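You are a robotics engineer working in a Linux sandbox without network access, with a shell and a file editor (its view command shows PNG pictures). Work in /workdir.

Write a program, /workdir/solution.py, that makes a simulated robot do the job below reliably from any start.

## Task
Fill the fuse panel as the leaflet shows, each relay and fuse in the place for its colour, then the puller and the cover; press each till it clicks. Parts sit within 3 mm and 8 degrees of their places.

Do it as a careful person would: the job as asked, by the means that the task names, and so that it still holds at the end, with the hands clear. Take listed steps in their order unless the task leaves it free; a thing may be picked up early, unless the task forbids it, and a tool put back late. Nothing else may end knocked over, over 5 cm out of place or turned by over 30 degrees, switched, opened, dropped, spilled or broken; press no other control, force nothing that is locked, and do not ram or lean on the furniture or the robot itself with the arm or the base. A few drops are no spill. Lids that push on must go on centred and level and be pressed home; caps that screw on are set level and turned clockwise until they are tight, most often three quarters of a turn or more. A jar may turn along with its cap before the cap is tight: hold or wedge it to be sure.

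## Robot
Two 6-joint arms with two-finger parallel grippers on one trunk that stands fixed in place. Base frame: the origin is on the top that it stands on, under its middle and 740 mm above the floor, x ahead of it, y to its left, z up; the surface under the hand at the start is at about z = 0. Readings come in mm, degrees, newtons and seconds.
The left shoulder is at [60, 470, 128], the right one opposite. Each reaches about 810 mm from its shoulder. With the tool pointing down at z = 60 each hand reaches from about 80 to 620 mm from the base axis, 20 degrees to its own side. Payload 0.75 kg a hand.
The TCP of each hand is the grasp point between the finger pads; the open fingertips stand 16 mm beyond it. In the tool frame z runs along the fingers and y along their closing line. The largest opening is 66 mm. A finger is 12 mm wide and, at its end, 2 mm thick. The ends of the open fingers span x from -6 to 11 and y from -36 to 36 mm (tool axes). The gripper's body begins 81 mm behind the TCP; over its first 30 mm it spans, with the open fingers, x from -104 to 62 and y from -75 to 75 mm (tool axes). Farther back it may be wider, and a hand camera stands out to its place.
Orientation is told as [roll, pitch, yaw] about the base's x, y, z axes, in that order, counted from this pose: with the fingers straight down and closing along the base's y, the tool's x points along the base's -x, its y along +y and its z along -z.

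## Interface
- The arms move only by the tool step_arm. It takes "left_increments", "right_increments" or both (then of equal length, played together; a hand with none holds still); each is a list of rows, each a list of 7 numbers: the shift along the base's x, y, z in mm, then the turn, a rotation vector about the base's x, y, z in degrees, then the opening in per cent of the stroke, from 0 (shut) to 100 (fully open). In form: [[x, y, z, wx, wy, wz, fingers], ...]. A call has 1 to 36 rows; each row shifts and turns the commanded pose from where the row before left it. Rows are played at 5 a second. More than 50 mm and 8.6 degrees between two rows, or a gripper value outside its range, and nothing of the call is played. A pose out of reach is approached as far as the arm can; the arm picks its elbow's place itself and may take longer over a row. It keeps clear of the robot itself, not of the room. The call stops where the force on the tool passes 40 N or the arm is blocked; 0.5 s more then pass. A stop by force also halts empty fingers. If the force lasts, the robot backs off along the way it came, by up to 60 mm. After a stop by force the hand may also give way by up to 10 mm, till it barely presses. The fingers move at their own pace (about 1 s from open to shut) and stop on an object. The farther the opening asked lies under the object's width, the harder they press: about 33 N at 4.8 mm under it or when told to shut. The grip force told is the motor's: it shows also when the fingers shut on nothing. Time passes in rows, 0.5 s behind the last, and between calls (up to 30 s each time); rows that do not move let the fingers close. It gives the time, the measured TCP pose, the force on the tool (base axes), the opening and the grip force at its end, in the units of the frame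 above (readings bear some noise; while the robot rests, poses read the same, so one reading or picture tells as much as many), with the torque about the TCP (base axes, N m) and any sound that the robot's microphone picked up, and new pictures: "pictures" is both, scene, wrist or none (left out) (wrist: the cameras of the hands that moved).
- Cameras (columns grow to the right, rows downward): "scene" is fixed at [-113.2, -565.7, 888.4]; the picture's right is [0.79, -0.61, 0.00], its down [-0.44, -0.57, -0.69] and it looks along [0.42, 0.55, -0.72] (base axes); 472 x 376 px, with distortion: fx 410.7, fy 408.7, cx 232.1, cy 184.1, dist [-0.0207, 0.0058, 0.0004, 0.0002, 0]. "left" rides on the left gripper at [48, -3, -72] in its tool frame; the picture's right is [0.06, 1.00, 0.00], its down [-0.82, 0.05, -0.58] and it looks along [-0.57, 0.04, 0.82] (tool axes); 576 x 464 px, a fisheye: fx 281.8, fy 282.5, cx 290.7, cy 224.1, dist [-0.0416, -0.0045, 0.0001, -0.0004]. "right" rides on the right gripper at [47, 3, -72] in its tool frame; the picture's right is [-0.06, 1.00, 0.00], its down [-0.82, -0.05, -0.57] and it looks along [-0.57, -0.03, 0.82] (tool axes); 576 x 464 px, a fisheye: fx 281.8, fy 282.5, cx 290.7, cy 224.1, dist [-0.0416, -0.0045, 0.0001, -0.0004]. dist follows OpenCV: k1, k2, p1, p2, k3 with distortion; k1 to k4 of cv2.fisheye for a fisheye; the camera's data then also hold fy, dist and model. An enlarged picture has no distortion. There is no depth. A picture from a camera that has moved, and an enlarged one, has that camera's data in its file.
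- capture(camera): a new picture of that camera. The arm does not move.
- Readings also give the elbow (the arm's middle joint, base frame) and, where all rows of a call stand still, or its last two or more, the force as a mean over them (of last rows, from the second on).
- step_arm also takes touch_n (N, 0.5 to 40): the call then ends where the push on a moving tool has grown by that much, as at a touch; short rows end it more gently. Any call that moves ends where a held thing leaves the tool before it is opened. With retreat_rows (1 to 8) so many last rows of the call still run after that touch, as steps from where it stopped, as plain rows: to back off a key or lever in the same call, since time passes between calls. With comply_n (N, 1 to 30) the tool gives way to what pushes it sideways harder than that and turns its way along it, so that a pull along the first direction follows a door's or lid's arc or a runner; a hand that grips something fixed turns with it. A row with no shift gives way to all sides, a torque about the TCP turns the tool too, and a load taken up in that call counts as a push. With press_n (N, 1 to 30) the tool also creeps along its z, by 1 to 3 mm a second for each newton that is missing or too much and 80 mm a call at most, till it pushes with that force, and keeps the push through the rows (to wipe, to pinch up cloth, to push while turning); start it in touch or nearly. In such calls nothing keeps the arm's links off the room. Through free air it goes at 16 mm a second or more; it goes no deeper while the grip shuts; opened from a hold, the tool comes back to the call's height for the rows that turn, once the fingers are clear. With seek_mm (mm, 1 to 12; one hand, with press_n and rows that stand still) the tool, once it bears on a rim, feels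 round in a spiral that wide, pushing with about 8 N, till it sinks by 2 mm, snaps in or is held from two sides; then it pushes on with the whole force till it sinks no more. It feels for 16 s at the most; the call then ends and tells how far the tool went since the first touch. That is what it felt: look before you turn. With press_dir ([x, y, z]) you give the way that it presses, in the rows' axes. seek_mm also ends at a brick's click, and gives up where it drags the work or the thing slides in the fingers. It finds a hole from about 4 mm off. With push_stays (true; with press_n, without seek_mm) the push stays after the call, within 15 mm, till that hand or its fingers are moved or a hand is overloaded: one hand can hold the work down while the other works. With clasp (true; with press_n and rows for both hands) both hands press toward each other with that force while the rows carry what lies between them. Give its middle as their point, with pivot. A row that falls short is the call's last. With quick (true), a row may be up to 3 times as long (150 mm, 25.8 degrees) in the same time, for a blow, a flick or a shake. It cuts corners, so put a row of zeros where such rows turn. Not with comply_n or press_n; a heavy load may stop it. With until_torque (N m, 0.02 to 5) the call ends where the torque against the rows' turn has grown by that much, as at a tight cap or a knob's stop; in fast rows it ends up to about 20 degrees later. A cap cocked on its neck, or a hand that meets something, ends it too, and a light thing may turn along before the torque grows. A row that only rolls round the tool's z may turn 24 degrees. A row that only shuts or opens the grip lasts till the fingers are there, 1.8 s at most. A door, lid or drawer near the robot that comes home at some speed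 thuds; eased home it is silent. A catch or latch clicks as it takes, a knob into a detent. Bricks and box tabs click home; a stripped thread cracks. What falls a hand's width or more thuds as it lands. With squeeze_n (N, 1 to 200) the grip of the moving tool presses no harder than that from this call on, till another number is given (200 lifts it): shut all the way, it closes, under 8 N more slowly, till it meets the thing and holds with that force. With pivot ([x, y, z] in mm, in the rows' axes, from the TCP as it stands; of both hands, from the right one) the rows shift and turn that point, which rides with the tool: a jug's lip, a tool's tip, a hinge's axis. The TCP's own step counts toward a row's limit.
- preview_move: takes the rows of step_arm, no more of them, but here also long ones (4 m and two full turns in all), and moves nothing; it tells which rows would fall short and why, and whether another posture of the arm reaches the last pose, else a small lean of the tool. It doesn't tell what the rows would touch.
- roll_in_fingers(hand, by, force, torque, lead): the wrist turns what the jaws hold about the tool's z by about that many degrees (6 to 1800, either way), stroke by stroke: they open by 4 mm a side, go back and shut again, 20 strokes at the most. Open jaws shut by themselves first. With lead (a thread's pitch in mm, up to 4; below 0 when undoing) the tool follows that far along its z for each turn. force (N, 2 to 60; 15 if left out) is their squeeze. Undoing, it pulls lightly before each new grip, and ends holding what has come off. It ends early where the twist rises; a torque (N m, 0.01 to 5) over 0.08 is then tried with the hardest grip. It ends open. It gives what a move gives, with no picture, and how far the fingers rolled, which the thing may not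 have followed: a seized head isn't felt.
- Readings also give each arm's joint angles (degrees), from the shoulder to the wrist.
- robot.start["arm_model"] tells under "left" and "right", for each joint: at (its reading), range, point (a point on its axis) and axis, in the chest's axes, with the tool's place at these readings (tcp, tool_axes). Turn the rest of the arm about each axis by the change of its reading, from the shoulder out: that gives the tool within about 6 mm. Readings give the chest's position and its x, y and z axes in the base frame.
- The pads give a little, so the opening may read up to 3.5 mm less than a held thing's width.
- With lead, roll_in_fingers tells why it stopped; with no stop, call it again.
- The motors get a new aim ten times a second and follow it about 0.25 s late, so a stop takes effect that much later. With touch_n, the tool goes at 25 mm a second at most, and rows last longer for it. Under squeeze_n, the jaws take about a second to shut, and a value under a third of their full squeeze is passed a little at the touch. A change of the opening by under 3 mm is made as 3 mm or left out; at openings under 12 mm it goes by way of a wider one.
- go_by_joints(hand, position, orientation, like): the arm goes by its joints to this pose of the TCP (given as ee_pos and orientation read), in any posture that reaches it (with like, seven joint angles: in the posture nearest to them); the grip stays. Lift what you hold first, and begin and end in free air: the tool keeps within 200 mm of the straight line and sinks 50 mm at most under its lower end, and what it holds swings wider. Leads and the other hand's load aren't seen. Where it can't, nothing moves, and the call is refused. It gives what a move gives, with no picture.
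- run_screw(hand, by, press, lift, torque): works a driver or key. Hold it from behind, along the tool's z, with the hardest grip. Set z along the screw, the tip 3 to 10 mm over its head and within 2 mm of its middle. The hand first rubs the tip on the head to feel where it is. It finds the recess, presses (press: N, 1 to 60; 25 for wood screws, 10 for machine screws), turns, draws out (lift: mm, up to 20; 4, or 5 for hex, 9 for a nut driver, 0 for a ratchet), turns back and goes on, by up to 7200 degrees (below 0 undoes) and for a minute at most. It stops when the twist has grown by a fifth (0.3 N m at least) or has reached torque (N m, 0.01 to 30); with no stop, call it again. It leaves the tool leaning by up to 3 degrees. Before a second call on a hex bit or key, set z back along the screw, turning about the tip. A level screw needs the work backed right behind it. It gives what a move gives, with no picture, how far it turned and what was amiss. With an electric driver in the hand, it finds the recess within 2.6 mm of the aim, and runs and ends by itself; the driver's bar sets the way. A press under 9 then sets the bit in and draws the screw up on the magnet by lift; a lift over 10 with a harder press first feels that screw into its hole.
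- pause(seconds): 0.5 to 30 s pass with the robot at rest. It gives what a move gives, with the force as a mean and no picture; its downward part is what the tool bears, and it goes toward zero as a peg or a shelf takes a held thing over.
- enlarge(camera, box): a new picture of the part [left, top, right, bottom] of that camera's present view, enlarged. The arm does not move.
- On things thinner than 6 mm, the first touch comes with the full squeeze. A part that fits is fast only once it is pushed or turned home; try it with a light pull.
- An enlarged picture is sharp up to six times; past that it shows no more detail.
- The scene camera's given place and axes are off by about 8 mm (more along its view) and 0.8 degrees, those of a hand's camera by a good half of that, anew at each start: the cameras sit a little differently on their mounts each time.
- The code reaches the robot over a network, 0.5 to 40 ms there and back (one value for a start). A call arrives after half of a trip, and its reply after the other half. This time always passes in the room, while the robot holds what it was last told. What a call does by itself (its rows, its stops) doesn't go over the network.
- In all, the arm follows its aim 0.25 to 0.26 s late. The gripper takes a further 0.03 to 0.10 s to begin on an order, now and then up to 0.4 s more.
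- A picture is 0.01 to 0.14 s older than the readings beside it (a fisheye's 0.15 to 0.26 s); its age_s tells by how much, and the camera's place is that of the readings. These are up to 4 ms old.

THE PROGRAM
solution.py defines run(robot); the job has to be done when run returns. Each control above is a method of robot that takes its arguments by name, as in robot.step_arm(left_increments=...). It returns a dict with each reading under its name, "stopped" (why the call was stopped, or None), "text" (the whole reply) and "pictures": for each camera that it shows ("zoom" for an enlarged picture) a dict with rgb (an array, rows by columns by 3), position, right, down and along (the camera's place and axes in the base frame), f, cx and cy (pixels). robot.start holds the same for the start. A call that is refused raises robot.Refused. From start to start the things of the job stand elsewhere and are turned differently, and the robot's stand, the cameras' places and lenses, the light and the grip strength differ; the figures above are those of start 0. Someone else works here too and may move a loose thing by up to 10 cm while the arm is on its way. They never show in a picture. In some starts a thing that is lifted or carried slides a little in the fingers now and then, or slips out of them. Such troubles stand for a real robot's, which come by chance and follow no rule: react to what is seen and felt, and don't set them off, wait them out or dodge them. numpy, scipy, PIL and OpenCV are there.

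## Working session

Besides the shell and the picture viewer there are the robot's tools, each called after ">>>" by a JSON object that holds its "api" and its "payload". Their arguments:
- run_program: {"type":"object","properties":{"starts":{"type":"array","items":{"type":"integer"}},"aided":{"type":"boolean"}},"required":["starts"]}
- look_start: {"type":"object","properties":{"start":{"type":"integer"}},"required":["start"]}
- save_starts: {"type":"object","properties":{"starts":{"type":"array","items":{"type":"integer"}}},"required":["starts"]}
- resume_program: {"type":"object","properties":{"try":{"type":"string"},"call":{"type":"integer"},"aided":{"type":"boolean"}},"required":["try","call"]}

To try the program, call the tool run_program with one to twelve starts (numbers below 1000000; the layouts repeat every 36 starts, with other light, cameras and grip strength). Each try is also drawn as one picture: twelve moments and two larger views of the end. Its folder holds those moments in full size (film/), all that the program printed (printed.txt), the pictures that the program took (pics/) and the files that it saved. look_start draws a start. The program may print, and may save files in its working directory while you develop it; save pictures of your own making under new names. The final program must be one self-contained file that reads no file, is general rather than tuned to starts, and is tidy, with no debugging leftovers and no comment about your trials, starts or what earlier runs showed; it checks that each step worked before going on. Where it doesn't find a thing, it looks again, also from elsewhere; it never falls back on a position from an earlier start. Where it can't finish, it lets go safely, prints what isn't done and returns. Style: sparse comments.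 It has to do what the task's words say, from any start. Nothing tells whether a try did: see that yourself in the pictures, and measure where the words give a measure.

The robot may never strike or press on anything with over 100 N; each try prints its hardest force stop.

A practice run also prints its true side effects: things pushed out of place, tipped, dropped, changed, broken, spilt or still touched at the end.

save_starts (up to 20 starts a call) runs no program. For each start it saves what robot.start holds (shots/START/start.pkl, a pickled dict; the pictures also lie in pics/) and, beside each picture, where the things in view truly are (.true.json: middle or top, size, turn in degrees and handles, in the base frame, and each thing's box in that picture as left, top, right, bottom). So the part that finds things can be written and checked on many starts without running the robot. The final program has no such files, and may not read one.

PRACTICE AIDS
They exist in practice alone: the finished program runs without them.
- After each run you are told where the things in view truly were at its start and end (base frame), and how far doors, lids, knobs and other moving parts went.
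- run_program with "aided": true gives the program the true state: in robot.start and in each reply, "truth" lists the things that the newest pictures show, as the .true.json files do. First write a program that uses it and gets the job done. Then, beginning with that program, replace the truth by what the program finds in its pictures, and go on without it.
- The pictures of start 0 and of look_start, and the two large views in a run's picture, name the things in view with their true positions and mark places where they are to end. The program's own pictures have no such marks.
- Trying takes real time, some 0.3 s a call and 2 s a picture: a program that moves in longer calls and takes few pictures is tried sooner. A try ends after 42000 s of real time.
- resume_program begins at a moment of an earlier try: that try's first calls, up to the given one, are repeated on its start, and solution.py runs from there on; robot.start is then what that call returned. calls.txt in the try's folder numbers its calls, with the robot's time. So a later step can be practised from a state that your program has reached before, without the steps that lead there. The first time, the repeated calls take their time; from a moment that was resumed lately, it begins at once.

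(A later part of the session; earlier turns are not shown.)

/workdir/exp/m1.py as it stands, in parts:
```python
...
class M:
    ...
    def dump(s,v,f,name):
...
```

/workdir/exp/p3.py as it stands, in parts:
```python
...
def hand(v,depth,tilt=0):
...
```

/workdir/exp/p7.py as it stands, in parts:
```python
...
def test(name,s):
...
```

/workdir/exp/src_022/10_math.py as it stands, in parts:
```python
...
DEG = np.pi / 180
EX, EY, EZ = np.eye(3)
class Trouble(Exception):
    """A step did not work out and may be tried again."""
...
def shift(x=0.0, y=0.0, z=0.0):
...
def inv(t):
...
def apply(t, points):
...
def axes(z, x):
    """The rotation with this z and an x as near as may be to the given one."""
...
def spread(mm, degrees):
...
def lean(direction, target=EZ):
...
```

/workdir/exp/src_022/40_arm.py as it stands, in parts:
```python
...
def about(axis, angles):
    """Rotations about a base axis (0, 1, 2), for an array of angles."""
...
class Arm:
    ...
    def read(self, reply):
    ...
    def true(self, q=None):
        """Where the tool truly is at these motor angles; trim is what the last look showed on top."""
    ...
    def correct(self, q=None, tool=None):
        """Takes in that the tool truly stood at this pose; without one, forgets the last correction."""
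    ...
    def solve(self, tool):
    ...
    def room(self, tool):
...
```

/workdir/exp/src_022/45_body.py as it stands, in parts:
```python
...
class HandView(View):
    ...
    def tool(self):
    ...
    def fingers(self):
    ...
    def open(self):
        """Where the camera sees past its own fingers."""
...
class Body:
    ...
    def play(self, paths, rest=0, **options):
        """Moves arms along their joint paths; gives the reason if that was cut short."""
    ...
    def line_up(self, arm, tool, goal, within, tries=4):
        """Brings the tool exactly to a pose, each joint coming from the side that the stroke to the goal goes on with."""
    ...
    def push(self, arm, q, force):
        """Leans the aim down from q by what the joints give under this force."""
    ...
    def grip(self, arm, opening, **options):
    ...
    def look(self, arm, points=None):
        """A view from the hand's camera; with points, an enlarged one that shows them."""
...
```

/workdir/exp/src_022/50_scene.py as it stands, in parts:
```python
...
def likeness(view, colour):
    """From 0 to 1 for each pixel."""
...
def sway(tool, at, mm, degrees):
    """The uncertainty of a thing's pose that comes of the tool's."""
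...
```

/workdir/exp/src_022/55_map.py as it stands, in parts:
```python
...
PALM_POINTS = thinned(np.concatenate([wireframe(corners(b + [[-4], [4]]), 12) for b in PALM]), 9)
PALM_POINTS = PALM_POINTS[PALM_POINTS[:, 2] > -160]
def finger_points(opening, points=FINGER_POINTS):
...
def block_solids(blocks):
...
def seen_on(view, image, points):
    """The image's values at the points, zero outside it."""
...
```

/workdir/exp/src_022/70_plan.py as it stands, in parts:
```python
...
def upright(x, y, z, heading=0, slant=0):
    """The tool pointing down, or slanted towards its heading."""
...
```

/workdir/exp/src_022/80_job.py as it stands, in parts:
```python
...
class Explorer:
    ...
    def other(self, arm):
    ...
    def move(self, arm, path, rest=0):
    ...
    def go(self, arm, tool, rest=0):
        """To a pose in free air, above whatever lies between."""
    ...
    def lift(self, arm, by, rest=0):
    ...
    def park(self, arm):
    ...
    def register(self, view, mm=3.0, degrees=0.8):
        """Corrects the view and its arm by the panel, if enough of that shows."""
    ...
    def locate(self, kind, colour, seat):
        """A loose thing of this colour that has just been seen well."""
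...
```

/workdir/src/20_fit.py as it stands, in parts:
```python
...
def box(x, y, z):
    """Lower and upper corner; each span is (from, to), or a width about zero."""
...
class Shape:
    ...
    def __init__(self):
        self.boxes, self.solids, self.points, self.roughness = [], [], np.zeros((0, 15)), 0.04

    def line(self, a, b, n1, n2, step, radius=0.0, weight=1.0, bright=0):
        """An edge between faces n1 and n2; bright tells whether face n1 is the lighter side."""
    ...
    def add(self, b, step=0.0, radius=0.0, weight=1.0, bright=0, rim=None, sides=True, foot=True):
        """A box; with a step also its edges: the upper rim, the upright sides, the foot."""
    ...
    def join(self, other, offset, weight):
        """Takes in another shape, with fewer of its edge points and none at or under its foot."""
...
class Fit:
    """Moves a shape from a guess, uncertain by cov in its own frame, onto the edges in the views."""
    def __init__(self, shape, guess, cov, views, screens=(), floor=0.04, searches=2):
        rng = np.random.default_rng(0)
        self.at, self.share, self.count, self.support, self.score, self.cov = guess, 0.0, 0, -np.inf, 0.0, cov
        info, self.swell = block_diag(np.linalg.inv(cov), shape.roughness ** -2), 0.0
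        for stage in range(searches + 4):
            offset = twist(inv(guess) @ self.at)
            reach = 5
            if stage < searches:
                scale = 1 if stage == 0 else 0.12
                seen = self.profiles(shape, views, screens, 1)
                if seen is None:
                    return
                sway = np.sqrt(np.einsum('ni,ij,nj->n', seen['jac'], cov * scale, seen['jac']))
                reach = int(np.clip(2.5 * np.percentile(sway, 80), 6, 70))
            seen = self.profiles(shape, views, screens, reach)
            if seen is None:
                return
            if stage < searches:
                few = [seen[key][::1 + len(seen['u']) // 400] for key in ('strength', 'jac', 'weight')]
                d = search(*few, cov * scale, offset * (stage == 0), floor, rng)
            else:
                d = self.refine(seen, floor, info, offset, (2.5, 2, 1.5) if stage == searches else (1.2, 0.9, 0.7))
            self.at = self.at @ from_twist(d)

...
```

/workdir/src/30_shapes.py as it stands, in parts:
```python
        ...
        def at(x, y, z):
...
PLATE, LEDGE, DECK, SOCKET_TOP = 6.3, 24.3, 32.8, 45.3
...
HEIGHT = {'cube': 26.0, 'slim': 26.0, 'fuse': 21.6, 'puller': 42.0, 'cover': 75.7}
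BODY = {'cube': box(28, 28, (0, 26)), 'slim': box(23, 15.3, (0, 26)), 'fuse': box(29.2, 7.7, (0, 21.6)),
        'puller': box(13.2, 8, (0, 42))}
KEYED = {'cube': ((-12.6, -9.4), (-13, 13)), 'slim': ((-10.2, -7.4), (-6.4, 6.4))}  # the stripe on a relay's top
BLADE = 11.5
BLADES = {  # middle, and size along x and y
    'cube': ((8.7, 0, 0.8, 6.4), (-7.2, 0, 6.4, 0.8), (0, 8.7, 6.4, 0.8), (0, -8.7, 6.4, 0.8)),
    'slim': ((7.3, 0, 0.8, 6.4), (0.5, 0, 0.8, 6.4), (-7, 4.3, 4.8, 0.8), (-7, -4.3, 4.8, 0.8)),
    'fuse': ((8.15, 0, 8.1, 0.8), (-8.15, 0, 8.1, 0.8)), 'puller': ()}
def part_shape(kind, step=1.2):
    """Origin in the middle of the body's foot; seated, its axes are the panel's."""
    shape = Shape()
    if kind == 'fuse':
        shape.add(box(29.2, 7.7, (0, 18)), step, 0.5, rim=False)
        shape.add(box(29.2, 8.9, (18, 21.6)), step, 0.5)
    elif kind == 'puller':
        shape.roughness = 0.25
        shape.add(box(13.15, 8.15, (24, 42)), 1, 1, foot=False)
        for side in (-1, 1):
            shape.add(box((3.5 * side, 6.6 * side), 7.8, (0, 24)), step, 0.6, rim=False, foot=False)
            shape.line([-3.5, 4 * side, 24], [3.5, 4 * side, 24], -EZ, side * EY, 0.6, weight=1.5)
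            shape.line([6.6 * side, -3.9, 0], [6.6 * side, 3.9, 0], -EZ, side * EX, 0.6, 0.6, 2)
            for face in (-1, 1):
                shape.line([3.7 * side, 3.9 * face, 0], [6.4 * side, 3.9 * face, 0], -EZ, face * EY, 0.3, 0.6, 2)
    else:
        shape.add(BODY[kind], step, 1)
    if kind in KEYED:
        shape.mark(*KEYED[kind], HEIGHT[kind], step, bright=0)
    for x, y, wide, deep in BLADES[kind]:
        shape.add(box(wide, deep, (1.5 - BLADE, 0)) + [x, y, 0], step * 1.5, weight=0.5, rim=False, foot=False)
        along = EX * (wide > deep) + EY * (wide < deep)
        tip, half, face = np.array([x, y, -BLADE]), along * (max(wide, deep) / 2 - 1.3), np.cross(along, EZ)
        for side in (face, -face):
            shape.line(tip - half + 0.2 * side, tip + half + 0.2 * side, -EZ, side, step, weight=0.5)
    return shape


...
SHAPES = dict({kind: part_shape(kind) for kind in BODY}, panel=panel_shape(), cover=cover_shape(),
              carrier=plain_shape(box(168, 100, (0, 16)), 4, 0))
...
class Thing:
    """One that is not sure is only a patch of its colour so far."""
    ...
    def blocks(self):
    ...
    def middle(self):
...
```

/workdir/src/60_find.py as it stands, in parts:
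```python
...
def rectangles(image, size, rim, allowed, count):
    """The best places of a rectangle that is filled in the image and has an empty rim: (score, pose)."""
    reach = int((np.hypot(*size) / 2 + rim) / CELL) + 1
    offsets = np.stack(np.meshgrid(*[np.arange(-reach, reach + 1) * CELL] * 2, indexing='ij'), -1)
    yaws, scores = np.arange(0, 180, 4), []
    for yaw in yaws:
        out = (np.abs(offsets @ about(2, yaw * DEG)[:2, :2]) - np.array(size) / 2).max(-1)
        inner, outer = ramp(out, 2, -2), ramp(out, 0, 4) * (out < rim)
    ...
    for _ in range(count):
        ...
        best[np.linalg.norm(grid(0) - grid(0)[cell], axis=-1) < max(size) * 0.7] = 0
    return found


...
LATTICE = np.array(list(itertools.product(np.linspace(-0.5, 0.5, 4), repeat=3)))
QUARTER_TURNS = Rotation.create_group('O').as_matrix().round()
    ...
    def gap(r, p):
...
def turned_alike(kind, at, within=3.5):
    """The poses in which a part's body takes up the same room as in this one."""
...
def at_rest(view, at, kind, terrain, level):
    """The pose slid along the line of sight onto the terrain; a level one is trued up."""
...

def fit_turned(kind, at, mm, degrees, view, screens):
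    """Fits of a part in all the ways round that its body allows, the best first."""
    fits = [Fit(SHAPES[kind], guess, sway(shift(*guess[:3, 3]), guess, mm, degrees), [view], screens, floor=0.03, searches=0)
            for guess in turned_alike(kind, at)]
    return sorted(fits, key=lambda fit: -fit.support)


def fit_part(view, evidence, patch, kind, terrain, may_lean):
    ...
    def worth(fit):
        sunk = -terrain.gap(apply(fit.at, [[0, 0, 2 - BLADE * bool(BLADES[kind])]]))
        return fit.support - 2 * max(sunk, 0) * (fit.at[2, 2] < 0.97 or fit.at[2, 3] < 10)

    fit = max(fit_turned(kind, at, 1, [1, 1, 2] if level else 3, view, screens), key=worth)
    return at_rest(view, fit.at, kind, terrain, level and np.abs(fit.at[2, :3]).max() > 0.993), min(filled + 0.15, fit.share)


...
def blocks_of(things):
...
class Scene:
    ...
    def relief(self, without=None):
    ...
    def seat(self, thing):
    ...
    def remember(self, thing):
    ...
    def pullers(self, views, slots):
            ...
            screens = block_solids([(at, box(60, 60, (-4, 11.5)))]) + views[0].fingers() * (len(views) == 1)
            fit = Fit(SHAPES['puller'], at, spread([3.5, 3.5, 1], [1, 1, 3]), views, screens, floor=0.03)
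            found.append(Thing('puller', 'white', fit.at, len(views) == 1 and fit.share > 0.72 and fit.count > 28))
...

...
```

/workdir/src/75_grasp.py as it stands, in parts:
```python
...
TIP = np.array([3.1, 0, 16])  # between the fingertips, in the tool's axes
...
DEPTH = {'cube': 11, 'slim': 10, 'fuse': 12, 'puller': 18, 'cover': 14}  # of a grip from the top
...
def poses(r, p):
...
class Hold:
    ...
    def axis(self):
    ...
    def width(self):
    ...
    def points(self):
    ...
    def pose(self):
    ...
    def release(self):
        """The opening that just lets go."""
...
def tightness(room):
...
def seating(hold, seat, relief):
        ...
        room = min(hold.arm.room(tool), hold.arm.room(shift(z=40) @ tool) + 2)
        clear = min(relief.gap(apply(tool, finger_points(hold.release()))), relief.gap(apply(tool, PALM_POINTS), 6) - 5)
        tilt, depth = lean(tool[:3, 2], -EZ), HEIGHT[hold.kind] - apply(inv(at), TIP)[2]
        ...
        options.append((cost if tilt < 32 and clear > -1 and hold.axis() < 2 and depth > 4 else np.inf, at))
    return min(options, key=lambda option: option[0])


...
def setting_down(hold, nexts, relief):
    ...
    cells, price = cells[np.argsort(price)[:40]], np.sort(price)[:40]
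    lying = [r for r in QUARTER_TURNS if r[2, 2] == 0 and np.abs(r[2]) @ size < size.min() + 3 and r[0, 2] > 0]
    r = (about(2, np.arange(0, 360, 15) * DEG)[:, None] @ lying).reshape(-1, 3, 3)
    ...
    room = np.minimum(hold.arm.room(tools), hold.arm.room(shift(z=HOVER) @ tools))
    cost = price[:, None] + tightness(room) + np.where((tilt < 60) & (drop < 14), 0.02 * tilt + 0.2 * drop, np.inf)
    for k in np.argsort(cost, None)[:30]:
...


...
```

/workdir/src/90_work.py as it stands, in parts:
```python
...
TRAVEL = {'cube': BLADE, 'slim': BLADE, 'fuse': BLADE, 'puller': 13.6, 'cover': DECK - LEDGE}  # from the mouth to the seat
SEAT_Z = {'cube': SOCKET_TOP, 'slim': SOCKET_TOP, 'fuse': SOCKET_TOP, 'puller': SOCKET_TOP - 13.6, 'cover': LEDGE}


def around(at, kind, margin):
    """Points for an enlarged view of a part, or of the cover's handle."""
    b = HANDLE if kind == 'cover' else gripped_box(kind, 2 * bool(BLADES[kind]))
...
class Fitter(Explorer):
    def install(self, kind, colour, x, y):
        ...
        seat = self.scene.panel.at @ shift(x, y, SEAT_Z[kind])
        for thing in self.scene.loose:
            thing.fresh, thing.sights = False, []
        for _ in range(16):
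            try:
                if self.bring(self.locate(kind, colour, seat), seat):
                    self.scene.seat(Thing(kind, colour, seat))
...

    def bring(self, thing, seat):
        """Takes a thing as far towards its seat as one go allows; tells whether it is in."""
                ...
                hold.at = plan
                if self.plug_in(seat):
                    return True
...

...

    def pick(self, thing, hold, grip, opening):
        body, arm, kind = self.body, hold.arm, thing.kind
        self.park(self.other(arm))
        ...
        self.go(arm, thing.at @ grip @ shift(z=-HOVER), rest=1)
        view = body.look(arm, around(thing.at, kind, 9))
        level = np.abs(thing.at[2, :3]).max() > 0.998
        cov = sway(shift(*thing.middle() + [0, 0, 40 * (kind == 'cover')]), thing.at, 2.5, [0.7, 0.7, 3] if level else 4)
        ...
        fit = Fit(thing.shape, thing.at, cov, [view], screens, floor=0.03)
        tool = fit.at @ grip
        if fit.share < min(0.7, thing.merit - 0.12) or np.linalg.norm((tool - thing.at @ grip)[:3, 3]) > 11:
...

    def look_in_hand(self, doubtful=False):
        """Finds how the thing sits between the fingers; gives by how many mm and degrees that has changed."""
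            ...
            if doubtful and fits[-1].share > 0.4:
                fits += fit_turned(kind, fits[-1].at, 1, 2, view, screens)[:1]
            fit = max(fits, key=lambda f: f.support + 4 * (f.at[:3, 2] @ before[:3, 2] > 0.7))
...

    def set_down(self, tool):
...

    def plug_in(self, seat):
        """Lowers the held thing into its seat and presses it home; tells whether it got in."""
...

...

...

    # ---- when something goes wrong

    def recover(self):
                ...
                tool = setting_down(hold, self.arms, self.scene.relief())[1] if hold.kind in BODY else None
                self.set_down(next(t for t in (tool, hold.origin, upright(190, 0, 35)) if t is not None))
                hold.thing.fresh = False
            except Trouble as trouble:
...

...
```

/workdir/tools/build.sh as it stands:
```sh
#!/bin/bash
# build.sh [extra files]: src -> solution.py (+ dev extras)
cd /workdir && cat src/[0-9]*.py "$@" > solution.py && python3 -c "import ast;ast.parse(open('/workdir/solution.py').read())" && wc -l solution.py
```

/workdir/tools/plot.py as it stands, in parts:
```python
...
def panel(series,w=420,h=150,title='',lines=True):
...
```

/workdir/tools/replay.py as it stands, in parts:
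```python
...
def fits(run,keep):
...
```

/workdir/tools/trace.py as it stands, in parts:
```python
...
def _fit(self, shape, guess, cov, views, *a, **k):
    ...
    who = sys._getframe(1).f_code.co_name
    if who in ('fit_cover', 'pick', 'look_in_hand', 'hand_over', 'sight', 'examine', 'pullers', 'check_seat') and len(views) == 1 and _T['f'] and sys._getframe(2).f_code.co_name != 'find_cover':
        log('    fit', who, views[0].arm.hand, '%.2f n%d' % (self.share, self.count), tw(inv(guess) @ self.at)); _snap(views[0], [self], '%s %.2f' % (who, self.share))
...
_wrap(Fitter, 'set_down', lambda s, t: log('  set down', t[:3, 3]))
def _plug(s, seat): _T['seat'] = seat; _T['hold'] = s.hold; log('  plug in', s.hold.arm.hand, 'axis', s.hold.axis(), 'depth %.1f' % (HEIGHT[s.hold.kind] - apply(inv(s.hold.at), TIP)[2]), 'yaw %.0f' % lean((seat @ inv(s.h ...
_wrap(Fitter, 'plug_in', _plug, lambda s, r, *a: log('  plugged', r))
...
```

```bash
cd /workdir; python3 - <<'EOF'
import re
def sub(f,a,b,n=1):
    s=open(f).read(); assert s.count(a)>=1,(f,a); open(f,'w').write(s.replace(a,b) if n==0 else s.replace(a,b,n))
sub('src/30_shapes.py',"""        shape.roughness = 0.25
        shape.add(box(13.15, 8.15, (24, 42)), 1, 1, foot=False)
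        for side in (-1, 1):
            shape.add(box((3.5 * side, 6.6 * side), 7.8, (0, 24)), step, 0.6, rim=False, foot=False)
            shape.line([-3.5, 4 * side, 24], [3.5, 4 * side, 24], -EZ, side * EY, 0.6, weight=1.5)
            shape.line([6.6 * side, -3.9, 0], [6.6 * side, 3.9, 0], -EZ, side * EX, 0.6, 0.6, 2)
            for face in (-1, 1):
                shape.line([3.7 * side, 3.9 * face, 0], [6.4 * side, 3.9 * face, 0], -EZ, face * EY, 0.3, 0.6, 2)
""","""        shape.add(box(13, 8, (24, 42)), 1, 1, foot=False)
        shape.points[np.abs(shape.points[:, 3]) < 0.5, 13] *= 0.3  # the ribbed sides make poor edges
        for side in (-1, 1):
            shape.add(box((3.5 * side, 6.5 * side), 8, (0, 24)), step, 0.5, rim=False, foot=False)
            shape.line([-3.5, 4 * side, 24], [3.5, 4 * side, 24], -EZ, side * EY, 0.6, 1, 1.5)
            shape.line([6.5 * side, -4, 0], [6.5 * side, 4, 0], -EZ, side * EX, 0.6, 0.5, 2)
            for face in (-1, 1):
                shape.line([3.7 * side, 4 * face, 0], [6.3 * side, 4 * face, 0], -EZ, face * EY, 0.3, 0.5, 2)
""")
sub('src/30_shapes.py',"box(13.2, 8, (0, 42))","box(13, 8, (0, 42))")
EOF
cat > exp/p10.py <<'EOF'
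__name__='x'
exec(open('/workdir/exp/p7.py').read())
test('new',SHAPES['puller'])
import copy
F=[]
for r in ['022_start1','022_start2','022_start3','022_start4','022_start11','022_start13','023_start2','023_start3']:
    F+=fits(r,lambda e:e['kind']=='puller' and e['who'] in('pick','pullers') and e['share']>.6)
pickle.dump(F,open('/workdir/exp/pf4.pkl','wb'))
for e in F:
    o=[]
    for rough in (.04,.25):
        s=copy.copy(SHAPES['puller']); s.roughness=rough
        f=Fit(s,e['guess'],e['cov'],[e['view']],e['screens'],floor=.03); o.append('%.2f n%d z%.1f sw%.2f'%(f.share,f.count,f.at[2,3],f.swell))
    print(e['run'],e['who'],'guess z %.1f old %.2f z%.1f |'%(e['guess'][2,3],e['share'],e['at'][2,3]),' | '.join(o))
EOF
python3 exp/p10.py
```

```text
new bias 0.5 sd 0.8 tilt -0.2+-3.1 share 0.87 swell -0.00 sd 0.51 [ 1.6 -0.1  0.2  0.1  0.1 -0.3  1.2  0.9  0.8  0.4  0.2  0.1  0.8  0.6  2.3  1.7  1.8 -0.4  0.3 -0.8 -0.6 -0.8]Traceback (most recent call last):
  File "/workdir/exp/p10.py", line 8, in <module>
    pickle.dump(F,open('/workdir/exp/pf4.pkl','wb'))
    ~~~~~~~~~~~^^^^^^^^^^^^^^^^^^^^^^^^^^^^^^^^^^^^^
_pickle.PicklingError: Can't pickle <class 'x.HandView'>: import of module 'x' failed
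```

```bash
cd /workdir; sed -i '/^pickle.dump(F/d; s/^test(.new.*//' exp/p10.py; python3 exp/p10.py
```

```text
022_start1 pullers guess z 4.1 old 1.00 z4.1 | 1.00 n42 z4.3 sw0.02 | 1.00 n42 z4.1 sw0.06
022_start1 pick guess z 4.1 old 0.94 z3.1 | 0.81 n99 z3.9 sw0.02 | 0.88 n111 z2.7 sw0.10
022_start2 pullers guess z 4.6 old 1.00 z4.5 | 1.00 n42 z4.8 sw0.02 | 1.00 n42 z4.6 sw0.08
022_start2 pick guess z 4.5 old 0.91 z6.9 | 0.75 n93 z3.9 sw0.01 | 0.89 n104 z2.1 sw0.13
022_start3 pullers guess z 3.1 old 0.92 z3.1 | 0.63 n31 z3.2 sw0.01 | 0.97 n37 z3.2 sw0.22
022_start3 pick guess z 3.1 old 0.88 z3.5 | 0.76 n95 z4.1 sw0.01 | 0.94 n106 z0.7 sw0.25
022_start3 pullers guess z -0.0 old 0.87 z-0.1 | 0.94 n32 z0.1 sw0.01 | 0.94 n32 z-0.0 sw0.04
022_start3 pullers guess z 3.4 old 0.92 z3.3 | 0.97 n36 z3.3 sw-0.00 | 0.97 n36 z3.4 sw-0.02
022_start3 pullers guess z 2.8 old 0.81 z2.8 | 0.92 n34 z2.8 sw-0.00 | 0.92 n34 z2.8 sw-0.00
022_start4 pullers guess z 4.2 old 0.87 z4.2 | 0.94 n46 z4.3 sw0.01 | 0.94 n46 z4.2 sw0.04
022_start4 pullers guess z 4.2 old 1.00 z4.1 | 1.00 n42 z4.3 sw0.01 | 1.00 n42 z4.2 sw0.02
022_start4 pick guess z 4.1 old 0.91 z3.9 | 0.96 n104 z4.3 sw0.01 | 0.96 n103 z4.0 sw0.03
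022_start11 pullers guess z 4.3 old 0.89 z4.3 | 0.96 n34 z4.6 sw0.02 | 0.96 n34 z4.3 sw0.10
022_start11 pick guess z 4.3 old 0.75 z2.5 | 0.89 n115 z5.5 sw-0.01 | 0.90 n117 z5.8 sw-0.04
022_start13 pullers guess z 4.6 old 1.00 z4.5 | 1.00 n42 z4.7 sw0.01 | 1.00 n42 z4.6 sw0.03
022_start13 pick guess z 4.5 old 0.93 z1.3 | 0.77 n97 z4.5 sw-0.01 | 0.95 n112 z1.7 sw0.19
023_start2 pullers guess z 4.6 old 1.00 z4.5 | 1.00 n42 z4.8 sw0.02 | 1.00 n42 z4.6 sw0.06
023_start2 pick guess z 4.5 old 0.94 z6.6 | 0.73 n91 z4.4 sw-0.00 | 0.98 n112 z1.0 sw0.22
023_start3 pullers guess z 1.5 old 0.89 z1.5 | 1.00 n42 z1.2 sw-0.02 | 0.96 n34 z1.5 sw-0.10
023_start3 pick guess z 1.5 old 0.97 z2.7 | 0.88 n101 z3.6 sw0.02 | 0.93 n115 z3.0 sw0.09
```

```bash
cd /workdir; grep -h "fit pullers" runs/022_*/trace.txt | awk '{print $5,$6}' | tr '\n' ';'; echo; grep -h -B1 "TROUBLE it does not lie" runs/02[02]_*/trace.txt | grep "fit pick" | awk '{print $5,$6}' | tr '\n' ';'; echo; grep -h "fit pick" runs/022_*/trace.txt | awk '{print $5}' | sort -n | head -24 | tr '\n' ' '; ls runs/022_start3/*pullers*; python3 tools/mont.py v/a.jpg 4 0.7 $(ls runs/022_start3/*pullers* | head -4)
```

```text
1.00 n42;0.25 n33;0.89 n34;0.32 n30;1.00 n42;1.00 n42;0.39 n15;0.36 n14;0.92 n36;0.43 n18;0.87 n33;0.50 n21;0.41 n16;0.39 n15;0.25 n35;0.41 n16;0.39 n15;0.48 n20;0.92 n36;0.26 n32;0.38 n15;0.39 n15;0.45 n19;0.81 n34;0.28 n37;0.87 n47;0.24 n22;1.00 n42;
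0.13 n21;0.70 n121;0.11 n14;0.61 n105;0.59 n96;0.66 n99;0.69 n104;0.69 n110;0.63 n93;0.59 n83;0.60 n86;0.64 n90;0.60 n87;0.51 n66;0.07 n11;0.23 n50;0.59 n67;0.44 n56;0.54 n66;0.01 n2;
0.01 0.07 0.23 0.44 0.51 0.54 0.59 0.71 0.73 0.73 0.75 0.77 0.78 0.78 0.79 0.79 0.80 0.81 0.81 0.81 0.82 0.82 0.83 0.83 runs/022_start3/t0725_pullers.jpg
runs/022_start3/t0728_pullers.jpg
runs/022_start3/t0732_pullers.jpg
runs/022_start3/t0779_pullers.jpg
runs/022_start3/t0811_pullers.jpg
runs/022_start3/t0818_pullers.jpg
runs/022_start3/t0828_pullers.jpg
runs/022_start3/t0831_pullers.jpg
runs/022_start3/t0835_pullers.jpg
runs/022_start3/t0857_pullers.jpg
runs/022_start3/t0860_pullers.jpg
runs/022_start3/t0864_pullers.jpg
runs/022_start3/t0867_pullers.jpg
runs/022_start3/t0874_pullers.jpg
runs/022_start3/t0900_pullers.jpg
runs/022_start3/t0903_pullers.jpg
runs/022_start3/t0910_pullers.jpg
runs/022_start3/t0924_pullers.jpg
runs/022_start3/t0931_pullers.jpg
```

View /workdir/v/a.jpg

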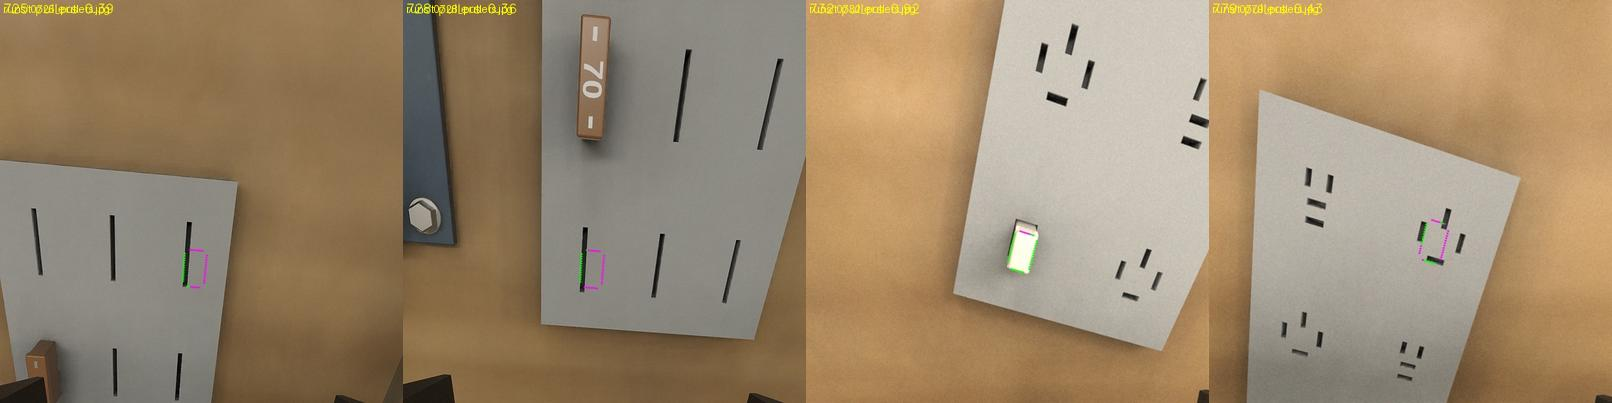

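```bash
cd /workdir; cat > tools/sub.py <<'EOF'
def sub(f,a,b):
    import glob
    f=glob.glob('/workdir/src/%s*'%f)[0] if '/' not in f else f
    s=open(f).read(); assert s.count(a)==1,(f,s.count(a),a); open(f,'w').write(s.replace(a,b))
def between(f,a,b,new):
    import glob
    f=glob.glob('/workdir/src/%s*'%f)[0] if '/' not in f else f
    s=open(f).read(); assert s.count(a)==1,(f,s.count(a),a); i=s.index(a); j=s.index(b,i); open(f,'w').write(s[:i]+new+s[j:])
EOF
python3 - <<'EOF'
exec(open('/workdir/tools/sub.py').read())
sub('20',"self.boxes, self.solids, self.points, self.roughness = [], [], np.zeros((0, 15)), 0.04","self.boxes, self.solids, self.points = [], [], np.zeros((0, 15))")
sub('20',"shape.roughness ** -2","0.04 ** -2")
between('60',"            fit = Fit(SHAPES['puller'], at, spread([3.5, 3.5, 1]","        return found","""            fit = Fit(SHAPES['puller'], at, spread([3.5, 3.5, 0.2], [1, 1, 3]), views, screens, floor=0.03)
            top = apply(fit.at, LATTICE * [8, 4, 0] + [0, 0, HEIGHT['puller']])
            white = max(seen_on(view, likeness(view, 'white'), top).mean() for view in views)
            found.append(Thing('puller', 'white', fit.at, len(views) == 1 and fit.share * white > 0.6 and fit.count > 26))
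            found[-1].merit = min(fit.share * white, 0.75)
""")
sub('60',"""def fit_turned(kind, at, mm, degrees, view, screens):
    \"\"\"Fits of a part in all the ways round that its body allows, the best first.\"\"\"
    fits = [Fit(SHAPES[kind], guess, sway(shift(*guess[:3, 3]), guess, mm, degrees), [view], screens, floor=0.03, searches=0)
            for guess in turned_alike(kind, at)]
""","""def on_blades(view, at, kind):
    \"\"\"A relay that stands upright on the bench does so on its blades.\"\"\"
    sight = apply(at, BODY[kind].mean(0)) - view.at[:3, 3]
    return shift(*sight / sight[2] * (BLADE - at[2, 3])) @ at if kind in KEYED and at[2, 2] > 0.97 and at[2, 3] < 10 else at


def best_fits(kind, guesses, mm, degrees, view, screens):
    fits = [Fit(SHAPES[kind], guess, sway(shift(*guess[:3, 3]), guess, mm, degrees), [view], screens, floor=0.03, searches=0)
            for guess in guesses]
""")
sub('60',"""        return fit.support - 2 * max(sunk, 0) * (fit.at[2, 2] < 0.97 or fit.at[2, 3] < 10)

    fit = max(fit_turned(kind, at, 1, [1, 1, 2] if level else 3, view, screens), key=worth)
    return at_rest(view, fit.at, kind, terrain, level and np.abs(fit.at[2, :3]).max() > 0.993), min(filled + 0.15, fit.share)
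""","""        return fit.support - 2 * max(sunk, 0) * (fit.at[2, 2] < 0.97 or fit.at[2, 3] < 8)

    guesses = [on_blades(view, guess, kind) for guess in turned_alike(kind, at)]
    fit = max(best_fits(kind, guesses, 1, [1, 1, 2] if level else 3, view, screens), key=worth)
    at = at_rest(view, fit.at, kind, terrain, level and np.abs(fit.at[2, :3]).max() > 0.993)
    return on_blades(view, at, kind), min(filled + 0.15, fit.share)
""")
sub('90',"fits += fit_turned(kind, fits[-1].at, 1, 2, view, screens)[:1]","fits += best_fits(kind, turned_alike(kind, fits[-1].at), 1, 2, view, screens)[:1]")
# seating
between('75',"        clear = min(relief.gap(apply(tool, finger_points(hold.release())))","    return min(options","""        held, opened = (relief.gap(apply(tool, finger_points(opening))) for opening in (hold.width(), hold.release()))
        tilt, depth = lean(tool[:3, 2], -EZ), HEIGHT[hold.kind] - apply(inv(at), TIP)[2]
        cost = tightness(room) + 0.05 * tilt + 0.003 * lean(tool[:3, 0], -EX) + 0.6 * max(-1 - opened, 0)
        cost += 0.15 * max(abs(depth - DEPTH[hold.kind]) - 3, 0)
        free = held > -2.5 and relief.gap(apply(tool, PALM_POINTS), 6) > 4
        options.append((cost if free and tilt < 32 and hold.axis() < 2 and depth > 4 else np.inf, at))
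""")
between('75',"    lying = [r for r in QUARTER_TURNS","    drop = ","""    r = (about(2, np.arange(0, 360, 15) * DEG)[:, None] @ [r for r in QUARTER_TURNS if r[0, 2] > 0 or r[0, 0] * r[2, 2]]).reshape(-1, 3, 3)
    r = r[(r @ hold.at[2, :3])[:, 2] < -0.5]
    heights = np.abs(r[:, 2]) @ size / 2 + BLADE * bool(BLADES[hold.kind]) * (r[:, 2, 2] > 0.5)
    unsteady = 3 * ((heights > size.min() / 2 + 1.5) | (np.abs(r[:, 2, 2]) > 0.5))
    tools = poses(r, heights[:, None] * EZ) @ shift(*-BODY[hold.kind].mean(0)) @ inv(hold.at)
""")
sub('75',"np.where((tilt < 60) & (drop < 14), 0.02 * tilt + 0.2 * drop, np.inf)","np.where(drop < 14, 0.02 * tilt + 0.2 * drop + unsteady, np.inf)")
EOF
grep -n "def setting_down" -A26 src/75_grasp.py
```

```text
158:def setting_down(hold, nexts, relief):
159-    """A free place to lay a part for one of these arms to take it from its side: cost and the tool's pose."""
160-    size = size_of(hold.kind)
161-    cells = grid(0)[::4, ::4].reshape(-1, 3)
162-    cells = cells[(cells[:, 0] > 110) & (cells[:, 0] < 480) & (np.abs(cells[:, 1]) < 340)]
163-    room = np.max([np.min([arm.room(poses(DOWN, cells + [0, 0, z])) for z in (15, 70)], 0) for arm in nexts], 0)
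164-    price = tightness(room - 4) + np.linalg.norm(cells - [190, 0, 0], axis=1) / 200
165-    price += sum(cost * (relief.under(cells, margin) > 0) for margin, cost in ((26, 1e3), (34, 2), (42, 1), (52, 0.4)))
166-    cells, price = cells[np.argsort(price)[:40]], np.sort(price)[:40]
167-    r = (about(2, np.arange(0, 360, 15) * DEG)[:, None] @ [r for r in QUARTER_TURNS if r[0, 2] > 0 or r[0, 0] * r[2, 2]]).reshape(-1, 3, 3)
168-    r = r[(r @ hold.at[2, :3])[:, 2] < -0.5]
169-    heights = np.abs(r[:, 2]) @ size / 2 + BLADE * bool(BLADES[hold.kind]) * (r[:, 2, 2] > 0.5)
170-    unsteady = 3 * ((heights > size.min() / 2 + 1.5) | (np.abs(r[:, 2, 2]) > 0.5))
171-    tools = poses(r, heights[:, None] * EZ) @ shift(*-BODY[hold.kind].mean(0)) @ inv(hold.at)
172-    drop = np.maximum(0.7 - carried(tools, hand_points(hold.width() + 8))[..., 2].min(1), 0)
173-    tilt = lean(tools[:, :3, 2], -EZ)
174-    tools = poses(np.eye(3), cells[:, None] + drop[:, None] * EZ) @ tools
175-    room = np.minimum(hold.arm.room(tools), hold.arm.room(shift(z=HOVER) @ tools))
176-    cost = price[:, None] + tightness(room) + np.where(drop < 14, 0.02 * tilt + 0.2 * drop + unsteady, np.inf)
177-    for k in np.argsort(cost, None)[:30]:
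178-        tool = tools.reshape(-1, 4, 4)[k]
179-        if cost.flat[k] < 100 and relief.gap(apply(tool, PALM_POINTS), 8) > 6:
180-            return cost.flat[k], tool
181-    return np.inf, None
182-
183-
184-def next_step(hold, other, seat, relief):
```

```bash
cd /workdir; python3 - <<'EOF'
exec(open('/workdir/tools/sub.py').read())
sub('75',"""    r = (about(2, np.arange(0, 360, 15) * DEG)[:, None] @ [r for r in QUARTER_TURNS if r[0, 2] > 0 or r[0, 0] * r[2, 2]]).reshape(-1, 3, 3)
    r = r[(r @ hold.at[2, :3])[:, 2] < -0.5]
""","""    rests = [r for r in QUARTER_TURNS if (r[0, 2] > 0 or r[0, 0] > 0 and r[2, 2]) and r[2] @ hold.at[2, :3] < -0.5]
    r = (about(2, np.arange(0, 360, 15) * DEG)[:, None] @ rests).reshape(-1, 3, 3)
""")
sub('75','"""A free place to lay a part for one of these arms to take it from its side: cost and the tool\'s pose."""','"""A free place to put a part for one of these arms to take it again: cost and the tool\'s pose."""')
sub('90',"""'cover': LEDGE}
""","""'cover': LEDGE}
ENTERED = {'cube': 8, 'slim': 8, 'fuse': 8, 'puller': 6.5, 'cover': 5}  # lower than this over the seat, it has found its way in
FORCES = (6, 12, 19, 26, 32, 38, 44)
DITHER = (0, 0, 1.5, -1.5, 0, 3, -3)  # along the tool's x, which a single view tells least well
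""")
sub('90',"""        for thing in self.scene.loose:
            thing.fresh, thing.sights = False, []
""","""        dither = itertools.cycle(DITHER)
        for thing in self.scene.loose:
            thing.fresh, thing.sights = False, []
""")
sub('90',"self.locate(kind, colour, seat), seat):","self.locate(kind, colour, seat), seat, dither):")
sub('90',"def bring(self, thing, seat):","def bring(self, thing, seat, dither):")
sub('90',"if self.plug_in(seat):","if self.plug_in(seat, next(dither)):")
sub('90',"""    def pick(self, thing, hold, grip, opening):
""","""    def behold(self, arm, thing, mm, degrees):
        \"\"\"Fits a thing right under the hand.\"\"\"
        view, scene = self.body.look(arm, around(thing.at, thing.kind, 9)), self.scene
        cov = sway(shift(*thing.middle() + [0, 0, 40 * (thing.kind == 'cover')]), thing.at, mm, degrees)
        screens = view.fingers() + block_solids(blocks_of([*scene.carriers, *scene.seated]))
        screens += block_solids(scene.panel.blocks()) if thing.at[2, 3] > 20 else []
        return Fit(thing.shape, thing.at, cov, [view], screens, floor=0.03)

    def pick(self, thing, hold, grip, opening):
""")
between('90',"        view = body.look(arm, around(thing.at, kind, 9))\n        level","        tool = fit.at @ grip","""        fit = self.behold(arm, thing, 2.5, [0.7, 0.7, 3] if np.abs(thing.at[2, :3]).max() > 0.998 else 4)
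""")
between('90',"    def plug_in(self, seat):","    # ---- when something","""    def plug_in(self, seat, dither):
        \"\"\"Lowers the held thing into its seat and presses it home; tells whether it got in.\"\"\"
        body, hold = self.body, self.hold
        arm, travel, entered = hold.arm, TRAVEL[hold.kind], ENTERED[hold.kind]

        def at(height):
            return seat @ shift(z=height) @ inv(hold.at) @ shift(x=dither)

        self.park(self.other(arm))
        arm.correct()
        self.go(arm, at(travel + 16), rest=1)
        if self.look_in_hand() > 12:
            return False
        self.register(body.look(arm))
        for _ in range(2):
            body.line_up(arm, at(travel + 4), at(travel - 5), 0.8)
            self.register(body.look(arm), 1.5, 0.4)
            if np.linalg.norm((arm.true() @ hold.at - at(0) @ hold.at)[:2, 3]) < 1:
                break
        else:
            body.line_up(arm, at(travel + 4), at(travel - 5), 0.8)
        body.heard.clear()
        self.move(arm, np.r_[arm.line(at(travel - 5), 4), arm.line(at(0), 4, arm.solve(at(travel - 5)))], rest=1)
        self.press(arm, at(0), entered)
        if not body.heard and (arm.true() - at(0))[2, 3] < entered:
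            self.look_in_hand()
        *aside, height = (hold.pose() - seat)[:3, 3]
        if not body.heard and not (-4.5 < height < entered and np.linalg.norm(aside) < 4):
            self.move(arm, arm.line(at(travel + 16)), rest=1)
            return False
        self.hold = None
        body.grip(arm, hold.release())
        self.lift(arm, 32, rest=1)
        if not body.heard:
            hold.thing.at = seat @ shift(z=max(height, 1))
            self.press_home(arm, hold.thing, seat)
        return True

    def press(self, arm, tool, entered):
        \"\"\"Pushes down towards a pose, harder and harder, until it clicks, is stuck outside or slides off.\"\"\"
        for force in FORCES:
            *aside, height = (arm.true() - tool)[:3, 3]
            if self.body.heard or height < -4 or np.linalg.norm(aside) > 6 or (force > 12 and height > entered):
                break
            if self.body.push(arm, arm.solve(tool), force):
                break
        self.body.push(arm, arm.q, 0)

    def press_home(self, arm, thing, seat):
        \"\"\"Presses with shut fingers on a thing that stands in its seat; if it does not click, it counts as loose again.\"\"\"
        body, r = self.body, axes(-EZ, arm.true()[:3, 0])
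        r = r if arm.room(pose(r, arm.true()[:3, 3])) > 2 else arm.true()[:3, :3]
        for last in (False, False, True):
            fit = self.behold(arm, thing, [1.5, 1.5, 2.5], [3, 3, 2])
            thing.fresh, thing.merit, thing.sights = fit.share > 0.55, fit.share, []
            thing.sure = thing.fresh or thing.kind == 'cover'
            if last or not thing.fresh:
                break
            top = apply(fit.at, [0, 0, HEIGHT[thing.kind]])
            tool = pose(r, [*top[:2], seat[2, 3] + HEIGHT[thing.kind]] - r @ TIP)
            body.grip(arm, 0)
            body.line_up(arm, shift(z=14) @ tool, tool, 1)
            body.play({arm: arm.line(shift(z=-2.5) @ tool, 4)}, rest=1)
            self.press(arm, tool, ENTERED[thing.kind])
            self.lift(arm, 24)
            if body.heard:
                return
            body.grip(arm, 30)
        self.scene.remember(thing)
        raise Trouble('it did not click')

""")
sub('90',"self.set_down(next(t for t in (tool, hold.origin, upright(190, 0, 35)) if t is not None))\n                hold.thing.fresh = False",
"""if tool is not None or hold.origin is not None:
                    self.set_down(hold.origin if tool is None else tool)
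                    hold.thing.fresh = False""")
sub('/workdir/tools/trace.py',"def _plug(s, seat):","def _plug(s, seat, d):")
sub('/workdir/tools/trace.py',"'fit_cover', 'pick',","'fit_cover', 'behold',")
EOF
tools/build.sh tools/rec.py tools/trace.py; python3 exp/t9.py 2>&1 | tail -15 | cut -c1-200
```

```text
2233 solution.py
Traceback (most recent call last):
  File "/workdir/exp/t9.py", line 5, in <module>
    J,data=dataset(sys.argv[1]); arms=J.arms
                   ~~~~~~~~^^^
IndexError: list index out of range
```

```bash
cd /workdir; head -30 exp/t9.py | cut -c1-220; timeout 500 python3 exp/t9.py 019_start10 2>&1 | tail -18 | cut -c1-200
```

```text
exec(open('/workdir/tools/data.py').read())
import json
def layout(s):
    T=json.load(open(glob.glob(f'/workdir/shots/{s}/**/*scene.true.json',recursive=True)[0])); return T if isinstance(T,list) else T.get('things',T)
J,data=dataset(sys.argv[1]); arms=J.arms
for a in arms: a.trim=np.zeros(6)
L=[]
for e in data:
    for f in J.parts(e['zoom']):
        old=[o for o in L if apart(o,f)<15]
        if not old: L.append(f)
        elif old[0].merit<f.merit: L[L.index(old[0])]=f
J.loose=L; off=np.r_[J.panel.at[0,3]-315,0,0]
for (kind,colour,x,y),(_,t) in zip(SOCKETS,J.truth):
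    th=min(J.loose,key=lambda o:np.linalg.norm(o.middle()-t['centre'])); seat=J.panel.at@shift(x,y,SOCKET_TOP); rel=J.relief(th); t0=time.time()
    c,p=best_grasp(th,arms,seat,rel)
    if p is None: print(colour,th.middle(),'NONE')
    else:
        h,G,o=p; T=th.at@G; n=next_step(h,arms[h.arm is arms[0]],seat,rel)
        print('%-6s'%colour,th.middle().round(),'y%4.0f'%seat[1,3],'%.1f'%c,h.arm.hand,'axis',h.axis(),'open+%.0f'%(o-h.width()),'tilt %.0f skew %.0f tipz %.1f'%(lean(T[:3,2],-EZ),np.linalg.norm(rotvec((h.at@G)[:3,:3]))/
    J.loose.remove(th); J.seated.append(Thing(kind,colour,seat))
black  [204. -85.  14.] y  58 1.2 right axis 0 open+10 tilt 0 skew 0 tipz 9.0 hand over 1.2 [210.   0. 120.] 1.1s
grey   [467. -73.  14.] y  19 1.5 right axis 0 open+10 tilt 0 skew 0 tipz 18.6 hand over 1.2 [210.   0. 120.] 0.3s
black  [ 437. -249.   14.] y -21 5.8 right axis 0 open+10 tilt 0 skew 0 tipz 9.0 set down 5.8 [138. -13.  25.] 0.7s
purple [204.  21.   8.] y -53 1.2 left axis 0 open+10 tilt 0 skew 0 tipz 2.7 hand over 1.2 [210.   0. 120.] 2.1s
teal   [ 207. -141.    8.] y -78 5.6 right axis 0 open+10 tilt 0 skew 0 tipz 2.7 set down 5.6 [194. -21.  19.] 0.6s
orange [471. 248.   4.] y  62 5.6 left axis 0 open+10 tilt 0 skew 0 tipz 0.7 set down 5.6 [187. -20.  17.] 0.6s
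yellow [402. 116.   4.] y  40 2.8 left axis 0 open+10 tilt 0 skew 0 tipz 0.7 hand over 2.6 [170.   0. 120.] 1.3s
blue   [ 447. -152.    4.] y  18 1.2 right axis 0 open+10 tilt 0 skew 0 tipz 0.7 hand over 1.2 [210.   0. 120.] 0.8s
green  [132.  61.   4.] y  -4 1.2 left axis 0 open+10 tilt 0 skew 0 tipz 0.7 hand over 1.2 [170.   0. 120.] 0.8s
red    [410. -35.   4.] y -26 8.6 right axis 2 open+10 tilt 0 skew 0 tipz 0.7 set down 5.5 [197.   5.  17.] 0.3s
yellow [278. 106.  10.] y -48 8.5 left axis 2 open+10 tilt 0 skew 0 tipz 7.0 set down 5.5 [194.   6.  17.] 0.4s
orange [204. 249.   4.] y -70 1.2 left axis 0 open+10 tilt 0 skew 0 tipz 0.7 hand over 1.2 [210.   0. 120.] 1.4s
green  [468.  86.   4.] y -92 1.2 left axis 0 open+10 tilt 0 skew 0 tipz 0.7 hand over 1.2 [210.   0. 120.] 1.2s
```

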